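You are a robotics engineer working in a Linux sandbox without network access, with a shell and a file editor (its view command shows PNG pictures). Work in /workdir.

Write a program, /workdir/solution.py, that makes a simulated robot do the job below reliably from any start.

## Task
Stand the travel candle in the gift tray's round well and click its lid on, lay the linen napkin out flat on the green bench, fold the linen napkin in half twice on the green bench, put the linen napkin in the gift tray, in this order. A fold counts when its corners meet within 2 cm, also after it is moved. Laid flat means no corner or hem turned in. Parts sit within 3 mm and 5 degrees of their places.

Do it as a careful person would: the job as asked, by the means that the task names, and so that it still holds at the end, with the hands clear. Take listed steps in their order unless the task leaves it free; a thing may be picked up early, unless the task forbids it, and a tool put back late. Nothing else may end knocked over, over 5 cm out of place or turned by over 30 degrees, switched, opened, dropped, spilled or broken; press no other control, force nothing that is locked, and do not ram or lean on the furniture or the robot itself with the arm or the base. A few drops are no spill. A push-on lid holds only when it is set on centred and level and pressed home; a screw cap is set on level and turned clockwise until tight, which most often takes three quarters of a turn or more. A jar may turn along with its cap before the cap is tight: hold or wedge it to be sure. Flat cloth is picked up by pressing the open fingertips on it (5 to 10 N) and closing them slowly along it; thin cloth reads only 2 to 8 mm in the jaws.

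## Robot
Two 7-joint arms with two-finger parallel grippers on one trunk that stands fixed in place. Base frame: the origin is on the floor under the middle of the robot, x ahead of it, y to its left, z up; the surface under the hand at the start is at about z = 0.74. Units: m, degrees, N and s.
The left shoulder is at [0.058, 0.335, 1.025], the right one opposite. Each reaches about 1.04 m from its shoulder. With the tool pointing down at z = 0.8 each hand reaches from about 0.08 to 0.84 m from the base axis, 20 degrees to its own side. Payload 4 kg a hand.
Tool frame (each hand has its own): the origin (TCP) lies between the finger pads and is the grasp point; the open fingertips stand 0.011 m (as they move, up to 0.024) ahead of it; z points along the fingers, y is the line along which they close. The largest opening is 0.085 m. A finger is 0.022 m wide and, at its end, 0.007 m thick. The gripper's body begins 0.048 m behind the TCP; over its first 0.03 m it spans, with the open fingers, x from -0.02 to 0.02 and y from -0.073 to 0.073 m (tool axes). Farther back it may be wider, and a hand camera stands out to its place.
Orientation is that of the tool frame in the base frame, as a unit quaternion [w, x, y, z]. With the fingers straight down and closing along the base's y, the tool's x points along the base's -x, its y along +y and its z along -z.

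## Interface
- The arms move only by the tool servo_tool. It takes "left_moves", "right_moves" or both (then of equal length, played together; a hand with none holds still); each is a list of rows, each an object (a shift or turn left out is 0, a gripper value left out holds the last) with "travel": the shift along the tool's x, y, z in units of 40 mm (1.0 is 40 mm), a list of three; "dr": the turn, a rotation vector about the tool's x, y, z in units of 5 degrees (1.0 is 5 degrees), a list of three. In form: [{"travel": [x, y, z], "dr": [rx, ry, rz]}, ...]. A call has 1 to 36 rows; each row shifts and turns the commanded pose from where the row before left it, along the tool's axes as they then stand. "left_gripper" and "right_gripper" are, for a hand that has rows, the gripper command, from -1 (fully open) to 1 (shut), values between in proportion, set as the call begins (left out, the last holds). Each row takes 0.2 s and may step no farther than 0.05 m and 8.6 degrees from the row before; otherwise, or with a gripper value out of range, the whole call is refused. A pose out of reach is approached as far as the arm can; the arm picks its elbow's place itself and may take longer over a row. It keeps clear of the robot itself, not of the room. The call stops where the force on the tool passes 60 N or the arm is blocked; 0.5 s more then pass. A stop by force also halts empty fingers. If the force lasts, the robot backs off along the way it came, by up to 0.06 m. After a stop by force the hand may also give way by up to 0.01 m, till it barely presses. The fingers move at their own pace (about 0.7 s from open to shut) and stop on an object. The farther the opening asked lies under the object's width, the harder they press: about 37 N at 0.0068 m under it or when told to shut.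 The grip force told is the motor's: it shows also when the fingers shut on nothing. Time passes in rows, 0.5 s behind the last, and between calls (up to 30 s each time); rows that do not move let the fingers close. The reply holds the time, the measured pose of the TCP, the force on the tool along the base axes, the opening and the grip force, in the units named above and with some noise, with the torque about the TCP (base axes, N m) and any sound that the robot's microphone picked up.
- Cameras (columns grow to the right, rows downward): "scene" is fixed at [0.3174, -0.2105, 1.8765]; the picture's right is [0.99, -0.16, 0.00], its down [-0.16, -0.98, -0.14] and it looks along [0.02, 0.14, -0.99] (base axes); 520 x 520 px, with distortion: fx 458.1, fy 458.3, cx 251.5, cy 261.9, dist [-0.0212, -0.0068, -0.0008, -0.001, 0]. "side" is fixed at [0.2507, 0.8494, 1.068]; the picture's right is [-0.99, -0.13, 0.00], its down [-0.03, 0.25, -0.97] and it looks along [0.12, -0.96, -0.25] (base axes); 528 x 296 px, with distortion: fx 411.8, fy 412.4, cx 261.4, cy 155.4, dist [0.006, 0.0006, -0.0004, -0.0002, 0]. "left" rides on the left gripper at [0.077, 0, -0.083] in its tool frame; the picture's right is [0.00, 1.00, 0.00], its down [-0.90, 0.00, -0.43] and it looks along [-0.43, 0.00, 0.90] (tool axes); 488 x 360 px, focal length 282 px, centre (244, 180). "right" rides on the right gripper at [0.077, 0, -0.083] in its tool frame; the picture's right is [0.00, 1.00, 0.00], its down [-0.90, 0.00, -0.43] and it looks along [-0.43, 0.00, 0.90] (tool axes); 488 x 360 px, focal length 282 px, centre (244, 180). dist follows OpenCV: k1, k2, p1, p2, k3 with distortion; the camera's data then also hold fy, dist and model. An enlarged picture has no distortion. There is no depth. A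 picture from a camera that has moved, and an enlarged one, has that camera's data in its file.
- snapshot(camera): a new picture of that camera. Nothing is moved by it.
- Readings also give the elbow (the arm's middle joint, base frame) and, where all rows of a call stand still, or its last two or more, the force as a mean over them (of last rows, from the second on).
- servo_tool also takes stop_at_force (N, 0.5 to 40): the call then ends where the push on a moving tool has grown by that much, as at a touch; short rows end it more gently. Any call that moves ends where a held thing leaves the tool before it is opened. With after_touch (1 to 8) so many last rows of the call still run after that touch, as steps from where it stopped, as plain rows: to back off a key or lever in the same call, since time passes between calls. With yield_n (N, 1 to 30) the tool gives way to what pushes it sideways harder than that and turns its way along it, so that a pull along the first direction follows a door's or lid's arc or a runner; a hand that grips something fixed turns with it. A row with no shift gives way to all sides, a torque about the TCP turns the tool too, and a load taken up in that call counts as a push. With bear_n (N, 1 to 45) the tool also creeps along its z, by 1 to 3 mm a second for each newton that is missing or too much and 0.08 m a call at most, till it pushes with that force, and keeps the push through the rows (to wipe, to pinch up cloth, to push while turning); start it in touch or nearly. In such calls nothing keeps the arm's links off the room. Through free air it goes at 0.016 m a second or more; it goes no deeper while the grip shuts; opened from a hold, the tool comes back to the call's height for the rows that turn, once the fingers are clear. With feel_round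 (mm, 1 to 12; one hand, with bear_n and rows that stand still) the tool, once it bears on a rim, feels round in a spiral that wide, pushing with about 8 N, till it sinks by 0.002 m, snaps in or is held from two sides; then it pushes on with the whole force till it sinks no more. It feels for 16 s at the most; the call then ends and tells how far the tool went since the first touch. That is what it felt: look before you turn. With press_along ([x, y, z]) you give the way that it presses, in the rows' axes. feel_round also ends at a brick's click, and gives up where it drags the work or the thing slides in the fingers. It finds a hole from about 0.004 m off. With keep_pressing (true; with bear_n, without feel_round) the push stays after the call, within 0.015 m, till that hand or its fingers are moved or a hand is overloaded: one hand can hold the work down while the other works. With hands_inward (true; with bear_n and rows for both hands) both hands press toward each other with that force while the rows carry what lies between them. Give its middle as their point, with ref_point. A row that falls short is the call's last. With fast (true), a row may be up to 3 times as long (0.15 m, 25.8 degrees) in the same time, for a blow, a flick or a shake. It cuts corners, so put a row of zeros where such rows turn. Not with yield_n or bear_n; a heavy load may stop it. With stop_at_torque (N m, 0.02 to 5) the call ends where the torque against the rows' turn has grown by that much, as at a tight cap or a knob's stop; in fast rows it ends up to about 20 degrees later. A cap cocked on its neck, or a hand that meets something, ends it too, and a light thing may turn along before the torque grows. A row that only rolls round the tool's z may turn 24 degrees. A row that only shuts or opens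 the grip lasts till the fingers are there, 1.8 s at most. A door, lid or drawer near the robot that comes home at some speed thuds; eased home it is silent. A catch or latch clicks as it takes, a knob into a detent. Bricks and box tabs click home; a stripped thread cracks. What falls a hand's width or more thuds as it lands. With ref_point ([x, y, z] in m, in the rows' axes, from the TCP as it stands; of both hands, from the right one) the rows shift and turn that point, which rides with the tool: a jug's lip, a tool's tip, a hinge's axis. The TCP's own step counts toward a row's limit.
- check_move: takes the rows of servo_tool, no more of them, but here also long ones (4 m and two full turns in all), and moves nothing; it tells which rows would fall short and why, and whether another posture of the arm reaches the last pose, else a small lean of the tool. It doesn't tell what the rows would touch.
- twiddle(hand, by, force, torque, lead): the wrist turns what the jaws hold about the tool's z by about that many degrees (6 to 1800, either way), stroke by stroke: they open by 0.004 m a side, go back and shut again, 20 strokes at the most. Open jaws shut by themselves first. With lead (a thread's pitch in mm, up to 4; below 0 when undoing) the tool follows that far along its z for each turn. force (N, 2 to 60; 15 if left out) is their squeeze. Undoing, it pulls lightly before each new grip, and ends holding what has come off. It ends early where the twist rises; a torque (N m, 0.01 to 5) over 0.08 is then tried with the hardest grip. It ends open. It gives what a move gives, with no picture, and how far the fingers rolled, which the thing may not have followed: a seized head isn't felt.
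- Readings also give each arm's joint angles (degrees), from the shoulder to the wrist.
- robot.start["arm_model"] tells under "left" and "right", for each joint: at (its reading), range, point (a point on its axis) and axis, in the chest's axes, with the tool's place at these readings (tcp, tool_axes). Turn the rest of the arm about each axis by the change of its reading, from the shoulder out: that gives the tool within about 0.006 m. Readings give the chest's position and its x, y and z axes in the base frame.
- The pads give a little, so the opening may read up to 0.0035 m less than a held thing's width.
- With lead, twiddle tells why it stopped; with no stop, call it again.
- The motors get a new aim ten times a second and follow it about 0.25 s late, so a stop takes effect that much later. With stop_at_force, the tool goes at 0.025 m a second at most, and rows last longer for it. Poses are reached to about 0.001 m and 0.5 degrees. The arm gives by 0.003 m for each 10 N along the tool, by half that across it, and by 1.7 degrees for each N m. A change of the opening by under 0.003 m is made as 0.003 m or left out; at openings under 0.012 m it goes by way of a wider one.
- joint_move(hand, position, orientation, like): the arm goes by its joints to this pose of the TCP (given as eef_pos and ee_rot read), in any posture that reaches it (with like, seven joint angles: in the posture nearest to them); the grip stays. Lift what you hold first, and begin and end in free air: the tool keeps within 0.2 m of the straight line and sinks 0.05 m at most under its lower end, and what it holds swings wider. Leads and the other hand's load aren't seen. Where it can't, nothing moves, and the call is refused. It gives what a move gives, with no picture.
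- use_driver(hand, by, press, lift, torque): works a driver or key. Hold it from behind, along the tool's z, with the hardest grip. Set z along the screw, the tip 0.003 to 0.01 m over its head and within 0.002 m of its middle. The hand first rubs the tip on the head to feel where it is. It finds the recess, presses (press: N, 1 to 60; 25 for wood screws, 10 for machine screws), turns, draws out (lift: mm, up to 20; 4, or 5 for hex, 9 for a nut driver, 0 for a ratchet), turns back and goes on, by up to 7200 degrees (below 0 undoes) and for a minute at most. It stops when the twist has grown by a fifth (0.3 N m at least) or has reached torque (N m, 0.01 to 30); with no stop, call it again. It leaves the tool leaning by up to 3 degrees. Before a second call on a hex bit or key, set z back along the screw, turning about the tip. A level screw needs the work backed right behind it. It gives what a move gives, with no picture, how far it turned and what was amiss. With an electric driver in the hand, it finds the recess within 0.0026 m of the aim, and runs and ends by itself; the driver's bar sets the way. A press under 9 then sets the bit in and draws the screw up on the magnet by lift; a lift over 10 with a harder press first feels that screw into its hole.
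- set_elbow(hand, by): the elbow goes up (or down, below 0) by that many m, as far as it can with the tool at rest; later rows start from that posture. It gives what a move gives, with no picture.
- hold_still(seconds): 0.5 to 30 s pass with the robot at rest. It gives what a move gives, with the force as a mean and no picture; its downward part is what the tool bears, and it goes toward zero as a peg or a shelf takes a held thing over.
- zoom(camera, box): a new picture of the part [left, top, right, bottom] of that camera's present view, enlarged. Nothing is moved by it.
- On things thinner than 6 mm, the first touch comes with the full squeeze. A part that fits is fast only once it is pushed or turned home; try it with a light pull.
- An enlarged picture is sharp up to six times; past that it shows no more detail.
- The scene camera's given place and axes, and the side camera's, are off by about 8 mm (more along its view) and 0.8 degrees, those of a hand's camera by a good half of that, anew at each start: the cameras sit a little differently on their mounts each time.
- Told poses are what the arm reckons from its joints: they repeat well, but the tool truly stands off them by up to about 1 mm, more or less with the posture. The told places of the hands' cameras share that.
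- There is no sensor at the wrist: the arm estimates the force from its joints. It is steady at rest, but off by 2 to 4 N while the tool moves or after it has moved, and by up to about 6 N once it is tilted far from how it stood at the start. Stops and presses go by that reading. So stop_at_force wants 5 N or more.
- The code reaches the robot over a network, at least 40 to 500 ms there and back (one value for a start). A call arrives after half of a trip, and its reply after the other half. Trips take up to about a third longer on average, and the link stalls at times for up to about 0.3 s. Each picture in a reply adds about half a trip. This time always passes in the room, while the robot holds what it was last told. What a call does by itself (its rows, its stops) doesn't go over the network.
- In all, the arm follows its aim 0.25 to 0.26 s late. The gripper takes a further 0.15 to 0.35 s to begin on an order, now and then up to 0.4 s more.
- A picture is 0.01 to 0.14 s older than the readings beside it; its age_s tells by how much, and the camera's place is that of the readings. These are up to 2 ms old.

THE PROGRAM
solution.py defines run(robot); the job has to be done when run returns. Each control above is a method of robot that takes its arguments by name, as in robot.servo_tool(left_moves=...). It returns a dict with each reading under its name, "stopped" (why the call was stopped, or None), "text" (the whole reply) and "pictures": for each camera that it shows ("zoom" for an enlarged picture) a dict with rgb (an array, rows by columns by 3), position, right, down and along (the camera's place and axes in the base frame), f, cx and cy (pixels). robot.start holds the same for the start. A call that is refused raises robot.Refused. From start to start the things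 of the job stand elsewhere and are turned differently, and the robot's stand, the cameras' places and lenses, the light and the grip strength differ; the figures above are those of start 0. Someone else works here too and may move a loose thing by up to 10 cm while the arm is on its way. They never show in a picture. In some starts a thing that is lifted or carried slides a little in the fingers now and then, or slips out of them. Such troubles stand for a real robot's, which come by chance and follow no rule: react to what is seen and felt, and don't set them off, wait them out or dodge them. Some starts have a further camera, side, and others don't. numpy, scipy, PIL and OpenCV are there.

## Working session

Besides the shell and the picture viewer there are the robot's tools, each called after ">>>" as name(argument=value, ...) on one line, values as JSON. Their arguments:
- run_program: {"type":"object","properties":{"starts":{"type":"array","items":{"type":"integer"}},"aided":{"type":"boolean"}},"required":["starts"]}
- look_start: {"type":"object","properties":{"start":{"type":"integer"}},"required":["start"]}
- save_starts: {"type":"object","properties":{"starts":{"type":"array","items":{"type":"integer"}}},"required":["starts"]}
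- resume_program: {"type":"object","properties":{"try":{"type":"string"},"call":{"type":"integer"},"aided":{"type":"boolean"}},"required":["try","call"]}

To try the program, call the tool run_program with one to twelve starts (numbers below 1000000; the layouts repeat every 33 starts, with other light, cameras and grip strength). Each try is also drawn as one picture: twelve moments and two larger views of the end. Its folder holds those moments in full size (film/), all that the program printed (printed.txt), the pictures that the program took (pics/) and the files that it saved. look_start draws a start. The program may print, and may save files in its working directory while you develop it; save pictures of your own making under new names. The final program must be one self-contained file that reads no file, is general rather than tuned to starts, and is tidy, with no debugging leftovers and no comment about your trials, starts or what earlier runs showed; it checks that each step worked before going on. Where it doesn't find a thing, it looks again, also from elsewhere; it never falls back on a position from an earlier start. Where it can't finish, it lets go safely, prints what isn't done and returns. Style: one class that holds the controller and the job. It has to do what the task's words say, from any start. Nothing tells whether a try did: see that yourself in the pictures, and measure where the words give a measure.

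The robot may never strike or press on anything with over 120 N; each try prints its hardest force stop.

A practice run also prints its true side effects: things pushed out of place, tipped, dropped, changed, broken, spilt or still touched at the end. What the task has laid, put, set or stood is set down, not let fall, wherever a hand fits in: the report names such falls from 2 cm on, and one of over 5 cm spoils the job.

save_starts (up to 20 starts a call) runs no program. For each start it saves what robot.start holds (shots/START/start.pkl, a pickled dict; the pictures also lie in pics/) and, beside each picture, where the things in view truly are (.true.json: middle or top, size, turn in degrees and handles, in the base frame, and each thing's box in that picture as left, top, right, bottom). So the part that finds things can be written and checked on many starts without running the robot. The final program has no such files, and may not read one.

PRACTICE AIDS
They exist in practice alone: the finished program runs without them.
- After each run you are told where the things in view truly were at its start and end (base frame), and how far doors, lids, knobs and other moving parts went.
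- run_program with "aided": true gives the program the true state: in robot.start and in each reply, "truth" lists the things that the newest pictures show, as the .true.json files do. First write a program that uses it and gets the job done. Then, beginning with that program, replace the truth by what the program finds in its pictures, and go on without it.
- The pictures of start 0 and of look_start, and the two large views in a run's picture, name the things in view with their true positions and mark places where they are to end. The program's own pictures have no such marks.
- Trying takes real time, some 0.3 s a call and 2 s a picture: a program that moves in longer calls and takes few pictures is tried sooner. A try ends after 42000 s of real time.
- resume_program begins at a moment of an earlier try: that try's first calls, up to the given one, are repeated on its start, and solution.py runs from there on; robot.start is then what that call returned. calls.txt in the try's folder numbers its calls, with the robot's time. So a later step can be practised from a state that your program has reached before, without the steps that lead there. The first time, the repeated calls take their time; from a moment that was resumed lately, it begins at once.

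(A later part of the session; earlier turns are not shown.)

```bash
cd /workdir && ls && cat build.sh && wc -l src/*.py && cat src/a_head.py
```

```text
build.sh
cal005.pkl
ch.py
cl.sh
cv.py
f3.py
fake.py
heaps.py
lg.sh
lib.py
mont.py
mv.py
old
pics
pl.py
pn.py
rl.py
runs
shots
sm.sh
sn.py
solution.py
src
st.py
start0
state.py
t1.py
t2.py
v
#!/bin/bash
# build.sh [extra...] : development build
cd /workdir; cat src/a_head.py src/b_see.py $(ls src/c_cloth.py 2>/dev/null) src/d_job.py $(ls src/e_job.py 2>/dev/null) ${1:-src/x_run.py} src/dev.py > solution.py; python -c "import ast;ast.parse(open('solution.py').read())"
  153 src/a_head.py
  220 src/b_see.py
  116 src/c_cloth.py
  303 src/d_job.py
   70 src/dev.py
  314 src/e_job.py
  127 src/x_cloth1.py
  143 src/x_cloth2.py
  113 src/x_cloth3.py
   90 src/x_cloth4.py
   95 src/x_cloth5.py
   32 src/x_e1.py
   28 src/x_exp.py
   11 src/x_run.py
    3 src/x_state.py
 1818 total
"""Packs the gift tray: candle into its well, lid clicked on, napkin spread, folded twice and laid in.

Everything is found with the two hand cameras. A pose is the 6-vector (x, y, z, yaw, lean x, lean y):
at yaw 0 the fingers point down and close along the base's y, with the camera on the robot's side.
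"""
import contextlib
import itertools
import math

import cv2
import numpy as np
from scipy.ndimage import gaussian_filter1d, minimum_filter1d
from scipy.optimize import least_squares
from scipy.spatial import cKDTree
from scipy.spatial.transform import Rotation

HANDS = ('left', 'right')
SIDE = {'left': 1, 'right': -1}
SHOULDER = {'left': np.array([0.058, 0.335, 1.025]), 'right': np.array([0.058, -0.335, 1.025])}
UPPER_ARM, FOREARM, WRIST_TO_TCP = 0.421, 0.314, 0.309
WRIST_NEAREST, WRIST_FARTHEST = 0.25, 0.71
FINGERS_DOWN = np.diag([-1.0, 1.0, -1.0])
WIDEST, PINCH = 0.085, 0.046
# Balls that cover fingers, knuckles, camera and wrist: x, y, z in the tool's axes, and the radius.
HAND_BALLS = np.array([[0, 0.025, 0, 0.02], [0, -0.025, 0, 0.02], [0, 0.047, -0.06, 0.025], [0, -0.047, -0.06, 0.025],
                       [0.08, 0.035, -0.1, 0.028], [0.08, -0.035, -0.1, 0.028], [0, 0, -0.11, 0.045],
                       [0, 0, -0.17, 0.047], [0, 0, -0.24, 0.05], [0, 0, -WRIST_TO_TCP, 0.062]])

BENCH = 0.74
FREE_AIR = 0.89
CELL = 0.002
NAPKIN_SIDE = (0.28, 0.35)
TRAY_SIZE = np.array([0.294, 0.222])
TRAY_TOP, TRAY_FLOOR = 0.764, 0.745
WELL_OFFSET, COMPARTMENT_OFFSET = 0.111, -0.033
# Round things. radius, far_drop, contrast: the edge that the camera follows; bias: how much too far away
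# shading makes it look. width, height: the size. tips: how high over its foot the fingertips take it.
# seat: what it goes on or into. floor, rim, over: the height of its foot when it is seated, when it is
# caught on the seat's rim, and when it is carried over the seat.
ROUND = {
    'candle': {'radius': 0.023, 'far_drop': 0.005, 'contrast': 0.4, 'bias': 0.0008, 'width': 0.049, 'height': 0.040,
               'tips': 0.0225, 'seat': 'well', 'floor': 0.748, 'rim': TRAY_TOP, 'over': 0.78},
    'lid': {'radius': 0.0257, 'far_drop': 0.0, 'contrast': 0.4, 'bias': -0.0004, 'width': 0.054, 'height': 0.012,
            'tips': 0.0015, 'seat': 'candle', 'floor': 0.778, 'rim': 0.788, 'over': 0.805},
    'well': {'radius': 0.026, 'far_drop': 0.0, 'contrast': 0.25, 'bias': -0.001},
}


# ---------------------------------------------------------------------------------- geometry

def length(v):
    return float(np.linalg.norm(v))


def unit(v):
    return np.asarray(v, float) / max(length(v), 1e-9)


def heading(v):
    return math.degrees(math.atan2(v[1], v[0]))


def wrap(angle):
    return (angle + 180) % 360 - 180


def toward(angle):
    return np.array([math.cos(math.radians(angle)), math.sin(math.radians(angle))])


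def turned(v, angle):
    return length(v) * toward(heading(v) + angle)


def pose(xy, z, yaw, lean=(0.0, 0.0)):
    return np.array([xy[0], xy[1], z, yaw, lean[0], lean[1]], float)


def shifted(p, xy=(0.0, 0.0), z=0.0):
    return p + pose(xy, z, 0)


def axes(p):
    """The tool's axes at a pose, as columns."""
    lean = Rotation.from_rotvec([p[5], -p[4], 0.0], degrees=True)
    return (lean * Rotation.from_euler('z', p[3], degrees=True)).as_matrix() @ FINGERS_DOWN


def reaching(hand, xy, z, yaw, way=None, lean=(0.0, 0.0)):
    """The pose at this place, leaning (outward, or along the way) no more than the arm needs to get there."""
    out = np.append(xy[:2], z) - SHOULDER[hand]
    steps = np.array(sorted(range(-20, 71), key=abs))[:, None]
    leans = lean + steps * (unit(out[:2]) if way is None else math.copysign(1, way @ out[:2]) * way)
    tilt = np.radians(np.linalg.norm(leans, axis=1, keepdims=True))
    fingers = np.hstack([np.radians(leans) * np.sinc(tilt / np.pi), -np.cos(tilt)])
    wrist = np.linalg.norm(out - WRIST_TO_TCP * fingers, axis=1)
    fits = (wrist > WRIST_NEAREST) & (wrist < WRIST_FARTHEST)
    return pose(xy, z, yaw, leans[fits.argmax() if fits.any() else -1])


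def lifted(hand, p):
    return p if p[2] >= FREE_AIR else reaching(hand, p, FREE_AIR, p[3])


def elbow_up(hand, p):
    """Joint angles near those of the posture with the elbow up and a little out."""
    azimuth = SIDE[hand] * heading(p[:2] - SHOULDER[hand][:2])
    return [-azimuth - 20, 35, -30, 85, 20, 65, wrap(azimuth - SIDE[hand] * p[3] + 180)]


def arm_balls(hand, p):
    """Balls that cover the hand and the forearm at a pose, with the elbow up."""
    centres = p[:3] + HAND_BALLS[:, :3] @ axes(p).T
    arm = centres[-1] - SHOULDER[hand]
    along = (length(arm) ** 2 + UPPER_ARM ** 2 - FOREARM ** 2) / (2 * length(arm))
    up = unit([0, 0, 1] - unit(arm)[2] * unit(arm)) * math.sqrt(max(UPPER_ARM ** 2 - along ** 2, 0))
    forearm = np.linspace(SHOULDER[hand] + along * unit(arm) + up, centres[-1], 4, endpoint=False)
    return np.column_stack([np.vstack([centres, forearm]), np.append(HAND_BALLS[:, 3], [0.06] * 4)])


def gap(balls, others):
    return (np.linalg.norm(balls[:, None, :3] - others[:, :3], axis=2) - balls[:, 3:] - others[:, 3]).min()


def tip_ahead(width):
    """How far the fingertips stand ahead of the TCP at an opening."""
    return float(np.interp(width, [0.0, 0.03, 0.05, 0.06, WIDEST], [0.0245, 0.0235, 0.0205, 0.0185, 0.011]))


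def touching(hand, xy, yaw, height=0.0, lean=(0.0, 0.0)):
    """The pose that puts the shut fingertips at this height over a point of the bench."""
    p = reaching(hand, xy, BENCH + height + tip_ahead(0), yaw, lean=lean)
    tips = axes(p)[:, 2] * tip_ahead(0)
    return pose(xy - tips[:2], BENCH + height - tips[2] + 0.011 * abs(axes(p)[2, 0]), yaw, p[4:])


def pinching(hand, xy, yaw, opening, lean=(0.0, 0.0)):
    """The pose from which both open fingertips, level with each other, come down round a point of the bench."""
    p = reaching(hand, xy, BENCH + tip_ahead(opening), yaw, toward(yaw), lean)
    tool = axes(p)
    tips = tool[:, 2] * (tip_ahead(opening) + 0.006) - 0.011 * np.clip(tool[2, 0] / 0.08, -1, 1) * tool[:, 0]
    return pose(xy - tips[:2], BENCH - tips[2], yaw, p[4:])


def grid(low, high, cell, z):
    x, y = np.meshgrid(np.arange(low[0], high[0], cell), np.arange(low[1], high[1], cell), indexing='ij')
    return np.stack([x, y, np.full_like(x, z)], -1)


def grid_around(middle, span, cell, z):
    return grid(np.asarray(middle[:2]) - span, np.asarray(middle[:2]) + span + cell / 2, cell, z)
```

```bash
cd /workdir && cat src/c_cloth.py && cat src/e_job.py
```

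```text
# ---------------------------------------------------------------------- finding the napkin

def cross(a, b):
    return a[..., 0] * b[..., 1] - a[..., 1] * b[..., 0]


def trace(mask, points):
    """A mask's outline, counterclockwise, with a point every millimetre."""
    cells = max(cv2.findContours(mask.astype(np.uint8), cv2.RETR_EXTERNAL, cv2.CHAIN_APPROX_NONE)[0], key=len)[:, 0]
    line = gaussian_filter1d(points[cells[:, 1], cells[:, 0], :2], 1.2, axis=0, mode='wrap')
    line = line if cross(line, np.roll(line, -1, 0)).sum() > 0 else line[::-1]
    line = np.vstack([line, line[0]])
    run = np.append(0, np.cumsum(np.linalg.norm(np.diff(line, axis=0), axis=1)))
    return np.column_stack([np.interp(np.arange(0, run[-1], 0.001), run, c) for c in line.T])


def find_napkin(views, points, free):
    """The napkin on the free points: its outline, where that is red, and whether all of it shows; or None."""
    bare, covered = bench_map(views, points)
    cell, covered = points[1, 0, 0] - points[0, 0, 0], covered & free
    linen = np.any([sample(v, v['clear'] & (v['warm'] > 0.2) & (np.abs(v['blue'] - 0.02) < 0.08), points) > 0.5
                    for v in views], 0)
    red = np.any([sample(v, v['clear'] & (v['warm'] > 0.55), points) > 0.5 for v in views], 0)
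    parts = [b for b in blobs(shrink(covered, 4)) if (b & linen).sum() > max(0.4 * b.sum(), 0.004 / cell ** 2)
             and (b & red).sum() > 0.004 * b.sum()]
    if not parts:
        return None
    mask = grow(parts[0], 9) & covered
    outline = trace(mask, points)
    return {'outline': outline, 'red': cKDTree(points[red & mask][:, :2]).query(outline)[0] < 0.006,
            'whole': bare[grow(mask, 3) & ~mask].mean() > 0.97}


def inner_angles(outline, reach):
    back, ahead = np.roll(outline, reach, 0) - outline, np.roll(outline, -reach, 0) - outline
    return np.degrees(np.arctan2(cross(ahead, back), (ahead * back).sum(1))) % 360


def vertex(outline, k, reach=30):
    """The outline at its point k: the place, the way inward, and how much it looks like a corner of the napkin."""
    sides = [np.take(outline, k + way * np.arange(6, reach + 6), 0, mode='wrap') for way in (1, -1)]
    middles, ways = [s.mean(0) for s in sides], [unit(s[-10:].mean(0) - s[:10].mean(0)) for s in sides]
    tip = middles[0] + ways[0] * cross(middles[1] - middles[0], ways[1]) / max(cross(*ways), 0.2)
    bent = max(np.abs(cross(s - m, w)).max() for s, m, w in zip(sides, middles, ways))
    blunt = np.linalg.norm(outline - tip, axis=1).min()
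    angle = heading([ways[0] @ ways[1], cross(*ways)]) % 360
    return {'index': k, 'at': tip if blunt < 0.006 else outline[k], 'inward': toward(heading(ways[0]) + angle / 2),
            'angle': angle,
            'square': 1 / (1 + ((angle - 90) / (15 if angle > 90 else 30)) ** 2 + ((blunt + 2 * bent) / 0.007) ** 2)}


def vertices(outline):
    angles = inner_angles(outline, 30)
    return [vertex(outline, k) for k in np.flatnonzero((angles < 150) & (angles == minimum_filter1d(angles, 30, mode='wrap')))]


def ranked_pairs(napkin, trailing):
    """Pairs of points that likely lie on one hem, at best at its corners: (score, first, next), the best first.

    trailing tells for each point of the outline how far it lies behind the edge that was last held: what hung
    lowest is a true corner or hem, while the held edge may be a mere fold.
    """
    outline = napkin['outline']
    jutting, notches = vertices(outline), np.clip(inner_angles(outline, 20) - 190, 0, None)
    plain = [dict(vertex(outline, k), square=0.0) for k in range(0, len(outline), 25)]
    pairs = []
    for a, b in itertools.chain(itertools.permutations(jutting, 2), itertools.product(jutting, plain),
                                itertools.product(plain, jutting)):
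        between = (a['index'] + np.arange((b['index'] - a['index']) % len(outline))) % len(outline)
        span, way, run = length(b['at'] - a['at']), unit(b['at'] - a['at']), len(between) / 1000
        if span < 0.17 or run > 0.45:
            continue
        straight = 1 / (1 + (np.abs(cross(outline[between] - a['at'], way)).max() / 0.02) ** 2)
        fitting = 1 / (1 + ((span - np.clip(span, 0.3, 0.34)) / 0.015) ** 2)
        limit = min(0.21 + 0.2 * straight, NAPKIN_SIDE[1])
        behind = np.clip(trailing[[a['index'], b['index']]], 0, 0.25)
        score = (1.4 * max(a['square'], b['square']) + 0.7 * min(a['square'], b['square']) + straight * (0.3 + fitting)
                 + 3 * min(run, limit) - 6 * max(run - limit, 0) - notches[between].sum() / 2500
                 + 0.8 * napkin['red'][between].mean() + 5 * behind.max() + 2 * behind.min())
        pairs.append((score, a, b))
    return sorted(pairs, key=lambda pair: -pair[0])


def inside(outline, points):
    """How far each point lies inside the outline."""
    distance, k = cKDTree(outline).query(points)
    along = np.roll(outline, -3, 0) - np.roll(outline, 3, 0)
    return distance * np.sign(cross(along[k], points - outline[k]))


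def pinch_spot(outline, point, closing, opening):
    """The place nearest to a point at which both fingertips stand on the cloth, and how far off that is."""
    spots = grid_around(point, 0.06, CELL, 0)[..., :2].reshape(-1, 2)
    margin = np.minimum(*(inside(outline, spots + s * (opening / 2 + 0.0035) * closing) for s in (1, -1)))
    off = np.linalg.norm(spots - point, axis=1) + 5 * np.clip(0.007 - margin, 0, None)
    return spots[off.argmin()], off.min()


def frame(outline):
    """The corners of the smallest rectangle round the outline, counterclockwise from the near left one."""
    box = cv2.boxPoints(cv2.minAreaRect((outline * 1000).astype(np.float32))).astype(float) / 1000
    return np.array(sorted(box, key=lambda c: (heading(c - box.mean(0)) - 90) % 360))


def sides(box):
    """The rectangle's short and long side."""
    return np.sort(np.linalg.norm(box[:2] - box[1:3], axis=1))


def hollow(outline):
    """How far the outline stays behind the rectangle round it, at the worst place."""
    box = frame(outline)
    rim = np.linspace(box, np.roll(box, -1, 0), 40).reshape(-1, 1, 2)
    return np.linalg.norm(rim - outline, axis=2).min(1).max()



    # ------------------------------------------------------------------- handling the cloth

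    def tips(self, hand):
        """The middle of the fingertips, with its height counted from the bench."""
        p = self.at(hand)
        return p[:3] + axes(p)[:, 2] * tip_ahead(self.width(hand)) - [0, 0, BENCH]

    def has_cloth(self, hand):
        return 0.0005 < self.width(hand) < 0.02

    def park(self, hand):
        self.go({hand: pose((0.36, SIDE[hand] * 0.42), 1.0, SIDE[hand] * 200)})

    def off_tray(self, points):
        """How far points of the bench lie from the tray."""
        local = (points[..., :2] - self.tray) @ np.array([self.tray_axis, turned(self.tray_axis, 90)]).T
        return (np.abs(local) - TRAY_SIZE / 2).max(-1)

    def workplace(self):
        """The middle of the place for the spread napkin: beside the tray, where both hands reach."""
        return np.array([max(self.front + 0.205, 0.525), max(self.tray[1] + TRAY_SIZE[1] / 2 + 0.225, 0.0)])

    def see_napkin(self):
        """The napkin on the bench, seen from two sides."""
        def find(views, middle, span, cell):
            points = grid_around(middle, span, cell, BENCH + 0.002)
            return find_napkin(views, points, self.off_tray(points) > 0.012)

        for _ in range(5):
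            middle = self.napkin
            both = {h: reaching(h, middle + [0, SIDE[h] * 0.15], 1.06, SIDE[h] * 265) for h in HANDS}
            if length(middle - SHOULDER['right'][:2]) < 0.78 and middle[1] < 0.22 and self.try_go(both, WIDEST):
                views = [self.look(hand) for hand in HANDS]
            else:
                views = []
                self.park('right')
                for aside in (0.1, -0.1):
                    self.go({'left': reaching('left', middle + [-0.03, aside], 1.07, 180, lean=(10, 0))}, WIDEST)
                    views.append(self.look('left'))
            note('SEE')
            found = find(views, middle, 0.4, 0.0015) or self.survey(lambda view: find([view], view['at'], 0.6, CELL))
            if found is None:
                break
            self.napkin = frame(found['outline']).mean(0)
            if length(self.napkin - middle) < (0.15 if found['whole'] else 0.03):
                return found
        raise RuntimeError('the napkin is not found')

    def pinch(self, grips, opening=PINCH, force=8):
        """Pinches up the cloth from each hand's pose, and tells whether every hand has it; else lets it go."""
        if self.try_go({hand: shifted(p, z=0.04) for hand, p in grips.items()}, opening):
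            self.move({hand: shifted(p, z=0.006) for hand, p in grips.items()}, 0.02)
            self.move(grips, 0.006)
            self.hold(grips, 6, bear_n=force)
            self.hold(grips, 2, bear_n=force, width=0)
            self.hold(grips)
            note('W', *(self.width(h) for h in grips))
            if all(self.has_cloth(hand) for hand in grips):
                return True
        note('EMPTY')
        self.release(grips, opening)
        return False

    def release(self, hands, opening=PINCH):
        self.hold(hands, width=opening)
        self.move({hand: lifted(hand, self.at(hand)) for hand in hands})

    def stroke(self, shifts, **options):
        """Shifts the hands over the bench while their fingertips press on it."""
        self.move({hand: shifted(self.at(hand), xy) for hand, xy in shifts.items()}, 0.006, rows=4, bear_n=6, **options)

    def stance(self, hands):
        """How the cloth is held: x, y and height of the middle between the hands, the heading of the line from
        the right hand to the left (a single hand's yaw), and half their distance."""
        first, last = self.tips(hands[0]), self.tips(hands[-1])
        angle = 90 + wrap(heading(first - last) - 90) if len(hands) > 1 else self.at(hands[0])[3]
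        return np.array([*(first + last) / 2, angle, length((first - last)[:2]) / 2])

    def sweep(self, hands, stances, step=0.03, **options):
        """Takes the hands that hold the cloth through the stances, and tells whether they all still have it."""
        stances = [self.stance(hands), *map(np.array, stances)]
        steps = np.vstack([np.linspace(a, b, 7)[1:] for a, b in zip(stances, stances[1:])])
        paths = {}
        for hand in hands:
            side, yaw = SIDE[hand], self.at(hand)[3]
            yaws = side * np.clip(side * (yaw + steps[:, 3] - stances[0][3]), min(side * yaw, 50), max(side * yaw, 290))
            splays = np.interp(steps[:, 4], [0.065, 0.1], [7, 0]) * (len(hands) - 1)
            paths[hand] = [touching(hand, s[:2] + side * s[4] * toward(s[3]), yaw, s[2], -side * splay * toward(s[3]))
                           for s, yaw, splay in zip(steps, yaws, splays)]
        self.move(paths, step, **options)
        return all(self.has_cloth(hand) for hand in hands)

    # ------------------------------------------------------------------ spreading the napkin

    def pinches(self, hand, outline, point, angle, opening):
        """The ways to pinch near a point of the outline, as (cost, pose); angle is the yaw that suits best."""
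        ways = []
        for turn in np.arange(0, 180, 22.5):
            spot, off = pinch_spot(outline, point, toward(angle + turn + 90), opening)
            for yaw in angle + turn + np.arange(-540, 361, 180):
                p = pinching(hand, spot, yaw, opening)
                later = SIDE[hand] * (yaw + 90 - angle)
                if 30 < SIDE[hand] * yaw < 295 and length(p[4:]) < 45 and self.off_tray(spot) > opening / 2 + 0.02:
                    ways.append((off + 0.025 * abs(math.sin(math.radians(turn))) + length(p[4:]) / 2500
                                 + max(abs(later - 170) - 120, 0) / 2000, p))
        return ways

    def choose_grips(self, napkin, opening, missed):
        """The poses for the next pinch, and the two corners if it takes a whole hem; the near one if turned."""
        outline = napkin['outline']
        trailing = np.zeros(len(outline)) if self.laid is None else (outline[:, 0] * self.laid).max() - outline[:, 0] * self.laid
        pairs = [(score - 0.5 * sum(length(v['at'] - m) < 0.06 for v in (a, b) for m in missed), a, b)
                 for score, a, b in ranked_pairs(napkin, trailing)]
        pairs = sorted(pairs, key=lambda pair: -pair[0])[:10]
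        best, choice = pairs[0][0] - 2.2 if pairs else 0, None
        for score, a, b in pairs:
            for ends in ((a, b), (b, a)):
                angle = 90 + wrap(heading(ends[0]['at'] - ends[1]['at']) - 90)
                merit = score - (abs(angle - 90) / 170) ** 2
                if abs(angle - 90) > 105 or merit - 0.7 < best:
                    continue
                ways = [[(cost, p, arm_balls(h, p)) for cost, p in self.pinches(h, outline, v['at'], angle, opening)]
                        for h, v in zip(HANDS, ends)]
                for (cost, p, balls), (other_cost, q, others) in itertools.product(*ways):
                    worth = merit - 10 * (cost + other_cost)
                    if worth > best and length((p - q)[:2]) > 0.145 and gap(balls, others) > 0.012:
                        hem = min(a['square'], b['square']) > 0.3 and length(a['at'] - b['at']) > 0.26
                        best, choice = worth, ({'left': p, 'right': q}, (-1 if ends[0] is a else 1) if hem else 0)
        note('CHOICE', pairs[0][0] if pairs else 0, best, choice and choice[1])
        if choice:
            return choice
        single = [(cost - 0.05 * v['square'] + 0.05 * sum(length(v['at'] - m) < 0.06 for m in missed), hand, p)
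                  for v in vertices(outline) for hand in HANDS
                  for cost, p in self.pinches(hand, outline, v['at'], 90, opening)]
        if not single:
            raise RuntimeError('the napkin lies out of reach')
        _, hand, p = min(single, key=lambda way: way[0])
        return {hand: p}, 0

    def trail_out(self, hands, hem):
        """Lifts the pinched napkin, stretches it between the hands and lays it down by drawing it along x.

        hem is the way (+1 or -1) in which a held hem lies from the rest of the napkin, and 0 for any other hold.
        """
        (x, y), now = self.workplace(), self.stance(hands)
        angle, half = 90 if len(hands) > 1 else now[3], max(now[4] - 0.006, 0)
        height = 0.33 if hem else 0.42
        near = max(x - 0.26, 0.28)
        if not self.sweep(hands, [(*now[:2], 0.16, now[3], half), (x + 0.04 if hem < 0 else near, y, height, angle, half)], 0.04):
            return False
        if len(hands) > 1:
            now = self.stance(hands)
            if not self.sweep(hands, [(*now[:4], 0.24)], 0.002 if hem else 0.003, stop_at_force=5):
                return False
            half = self.stance(hands)[4] - 0.003
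            note('half', half)
        y += max(half - 0.165, 0)
        way = -1 if hem < 0 and 0.125 < half < 0.175 else 1
        neat = hem and 0.125 < half < 0.175
        end = x + (0.15 - self.drag) * way if neat else x + (0.2 if len(hands) > 1 else 0.25)
        start = end + 0.39 if way < 0 else near
        if abs(self.stance(hands)[0] - start) > 0.02 and not self.sweep(hands, [(start, y, height + 0.01, angle, half)], 0.035):
            return False
        beyond = end + (self.drag - 0.02 if neat else 0.01) * way
        if not self.sweep(hands, [(beyond - 0.03 * way, y, 0.033, angle, half), (beyond, y, 0.025, angle, half)]):
            return False
        self.sweep(hands, [(end, y, 0.002 if neat else 0.012, angle, half)], 0.006)
        if neat:
            self.hold(hands, 4, bear_n=6)
            self.stroke(dict.fromkeys(hands, (0.012 * way, 0)), width=PINCH)
            self.stroke({hand: ((self.drag - 0.012) * way, SIDE[hand] * 0.004) for hand in hands})
        self.release(hands)
        self.napkin, self.laid = np.array([x, y]), way
        return True

    def draw(self, outline, way):
        """Draws the napkin a little along x by two corners, which rolls out what is tucked under behind."""
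        box = frame(outline)
        corners = box[[0, 1]] if way < 0 else box[[3, 2]]
        spots = [pinch_spot(outline, c + 0.033 * unit(box.mean(0) - c), toward(0), 0.008)[0] for c in corners]
        shift = max(0.06 * way, self.front + 0.01 - min(spot[0] for spot in spots))
        ends = {hand: touching(hand, spot + [max(shift, 0), 0], SIDE[hand] * 265, 0.004) for hand, spot in zip(HANDS, spots)}
        self.go({hand: shifted(p, (-max(shift, 0), 0), 0.03) for hand, p in ends.items()}, 0)
        self.move({hand: shifted(p, (-max(shift, 0), 0)) for hand, p in ends.items()}, 0.009)
        self.hold(HANDS, 6, bear_n=6)
        self.stroke({hand: (shift, SIDE[hand] * 0.004) for hand in HANDS})
        self.move({hand: lifted(hand, self.at(hand)) for hand in HANDS})
        self.napkin, self.laid = box.mean(0) + [shift, 0], way

    def spread_napkin(self):
        """Works the napkin open till it lies as a square, and gives its outline."""
        missed, draws = [], 0
        for _ in range(25):
            napkin = self.see_napkin()
            outline = napkin['outline']
            box = frame(outline)
            short, long = sides(box)
            note('STATE', short, long, hollow(outline), self.robot.thing('linen napkin')['lies_open'])
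            lax = self.probe or self.now['time_s'] > 600
            if NAPKIN_SIDE[0] < short and long < short + (0.012 if lax else 0.007) and hollow(outline) < (0.02 if lax else 0.01):
                return outline
            if self.now['time_s'] > LIMIT:
                break
            if self.laid and draws < 2 and long < short + 0.035 and hollow(outline) < 0.04 and short > NAPKIN_SIDE[0]:
                note('DRAW', -self.laid)
                self.draw(outline, -self.laid)
                draws += 1
                continue
            draws, opening = 0, PINCH + 0.008 * min(len(missed), 2)
            grips, hem = self.choose_grips(napkin, opening, missed)
            for hand in set(HANDS) - set(grips):
                self.park(hand)
            if not self.pinch(grips, opening):
                missed += [p[:2] for p in grips.values()]
                continue
            missed, hands = [], list(grips)
            while hands and not self.trail_out(hands, hem if len(hands) > 1 else 0):
                note('LOST')
                for hand in [h for h in hands if not self.has_cloth(h)]:
                    hands.remove(hand)
                    self.release([hand])
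                    self.park(hand)
        raise RuntimeError('the napkin does not come to lie flat')

    # --------------------------------------------------------------- folding and packing it

    def lay_down(self, hands, end, way, angle, drop, floor):
        """Lifts what the hands hold till it hangs free, and lays it down along the way, with the hands at end."""
        now = self.stance(hands)
        half, height = max(now[4] - 0.002, 0), drop + floor + 0.025
        path = [(*(end - back * way), z, angle, half) for back, z in (
            (drop + 0.14, height), (drop + 0.015, drop - 0.03), (0.015, floor + 0.012), (0, floor))]
        up = self.sweep(hands, [(*now[:2], height, now[3], half)], 0.025)
        self.look(hands[0])
        return up and self.sweep(hands, path[:1], 0.025) and self.hold(hands, 3) is None and self.sweep(hands, path[1:], 0.02)

    def yaw_for(self, hand, angle, turn):
        """The yaw, angle or its opposite, that leaves the wrist room for a turn."""
        return min(angle + np.arange(-540, 541, 180), key=lambda yaw: abs(SIDE[hand] * (yaw + turn / 2) - 170))

    def fold_once(self, outline, offset):
        """Lifts the napkin by the ends of its middle line, so that both halves hang together, and lays it down."""
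        box = frame(outline)
        ends, size = [box[[0, 3]].mean(0), box[[1, 2]].mean(0)], sides(box).mean()
        across = heading(ends[0] - ends[1])
        grips = {hand: pinching(hand, end + offset * toward(across + 90) - SIDE[hand] * 0.012 * toward(across),
                                self.yaw_for(hand, across, 25 - across), PINCH) for hand, end in zip(HANDS, ends)}
        if not self.pinch(grips):
            return False
        self.napkin = self.workplace() + [0.025, -0.02]
        done = self.lay_down(HANDS, self.napkin + (size / 4 - 0.022) * toward(-65), toward(-65), 25, size / 2 - 0.02, 0.004)
        self.look('left')
        self.release(HANDS)
        return done

    def long_middles(self, outline):
        """The middles of the long edges of the napkin folded once, left one first."""
        box = frame(outline)
        k = int(length(box[0] - box[1]) < length(box[1] - box[2]))
        ends = sorted([box[[k, k + 1]].mean(0), box[[k + 2, (k + 3) % 4]].mean(0)], key=lambda p: -p[1])
        return [outline[np.linalg.norm(outline - end, axis=1).argmin()] for end in ends], heading(ends[0] - ends[1])

    def fold_again(self, outline, lean):
        ends, across = self.long_middles(outline)
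        size, out = sides(frame(outline))[1], toward(across)
        grips = {'left': pinching('left', ends[0] - 0.005 * out, across + 180, PINCH, -lean * out),
                 'right': pinching('right', ends[1] + 0.008 * out, across - 360, PINCH, 7 * out)}
        if not self.pinch(grips):
            return False
        for _ in range(3):
            self.look('left')
            if self.width('left') > 0.003:
                break
            self.stroke({'left': -0.007 * out}, width=PINCH)
            self.move({'left': shifted(self.at('left'), z=0.03)})
            self.look('left')
            if not self.pinch({'left': grips['left']}):
                self.release(['right'])
                return False
        end = np.array([max(self.front + 0.09, 0.44), self.workplace()[1]])
        done = self.lay_down(HANDS, end, toward(180), 90, size / 2 - 0.02, 0.007)
        self.look('left')
        self.release(HANDS)
        self.napkin = end + [0.06, 0]
        return done

    def scoop(self, edge, out, yaw, bite):
        """One finger holds the folded napkin down while the other pushes its edge up against it."""
        opening = bite + 0.009
        p = pinching('right', edge + (opening / 2 - bite) * out, yaw, opening, -3.5 * out)
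        self.go({'right': shifted(p, z=0.04)}, opening)
        self.move({'right': shifted(p, z=0.012)}, 0.02)
        self.move({'right': shifted(p, z=0.002)}, 0.005)
        self.hold(['right'], 7, bear_n=8)
        self.look('right')
        start = self.at('right')
        for k, width in enumerate([*np.arange(opening - 0.008, 0.014, -0.007), 0]):
            xy = start[:2] - (opening - max(width, 0.008)) / 2 * out
            self.move({'right': shifted(self.at('right'), xy - self.at('right')[:2])}, rows=2, bear_n=8, width=width)
            if k % 2:
                self.look('right')
        self.hold(['right'])
        self.look('right')
        note('W scoop', self.width('right'))
        return self.width('right') > 0.003

    def unscoop(self, out, opening):
        self.hold(['right'], 5, bear_n=5)
        self.look('right')
        for width in np.linspace(self.width('right'), opening, 4)[1:]:
            self.move({'right': shifted(self.at('right'), (width - self.width('right')) / 2 * out)}, rows=2, bear_n=5, width=width)
        self.look('right')
        self.move({'right': lifted('right', self.at('right'))})
```

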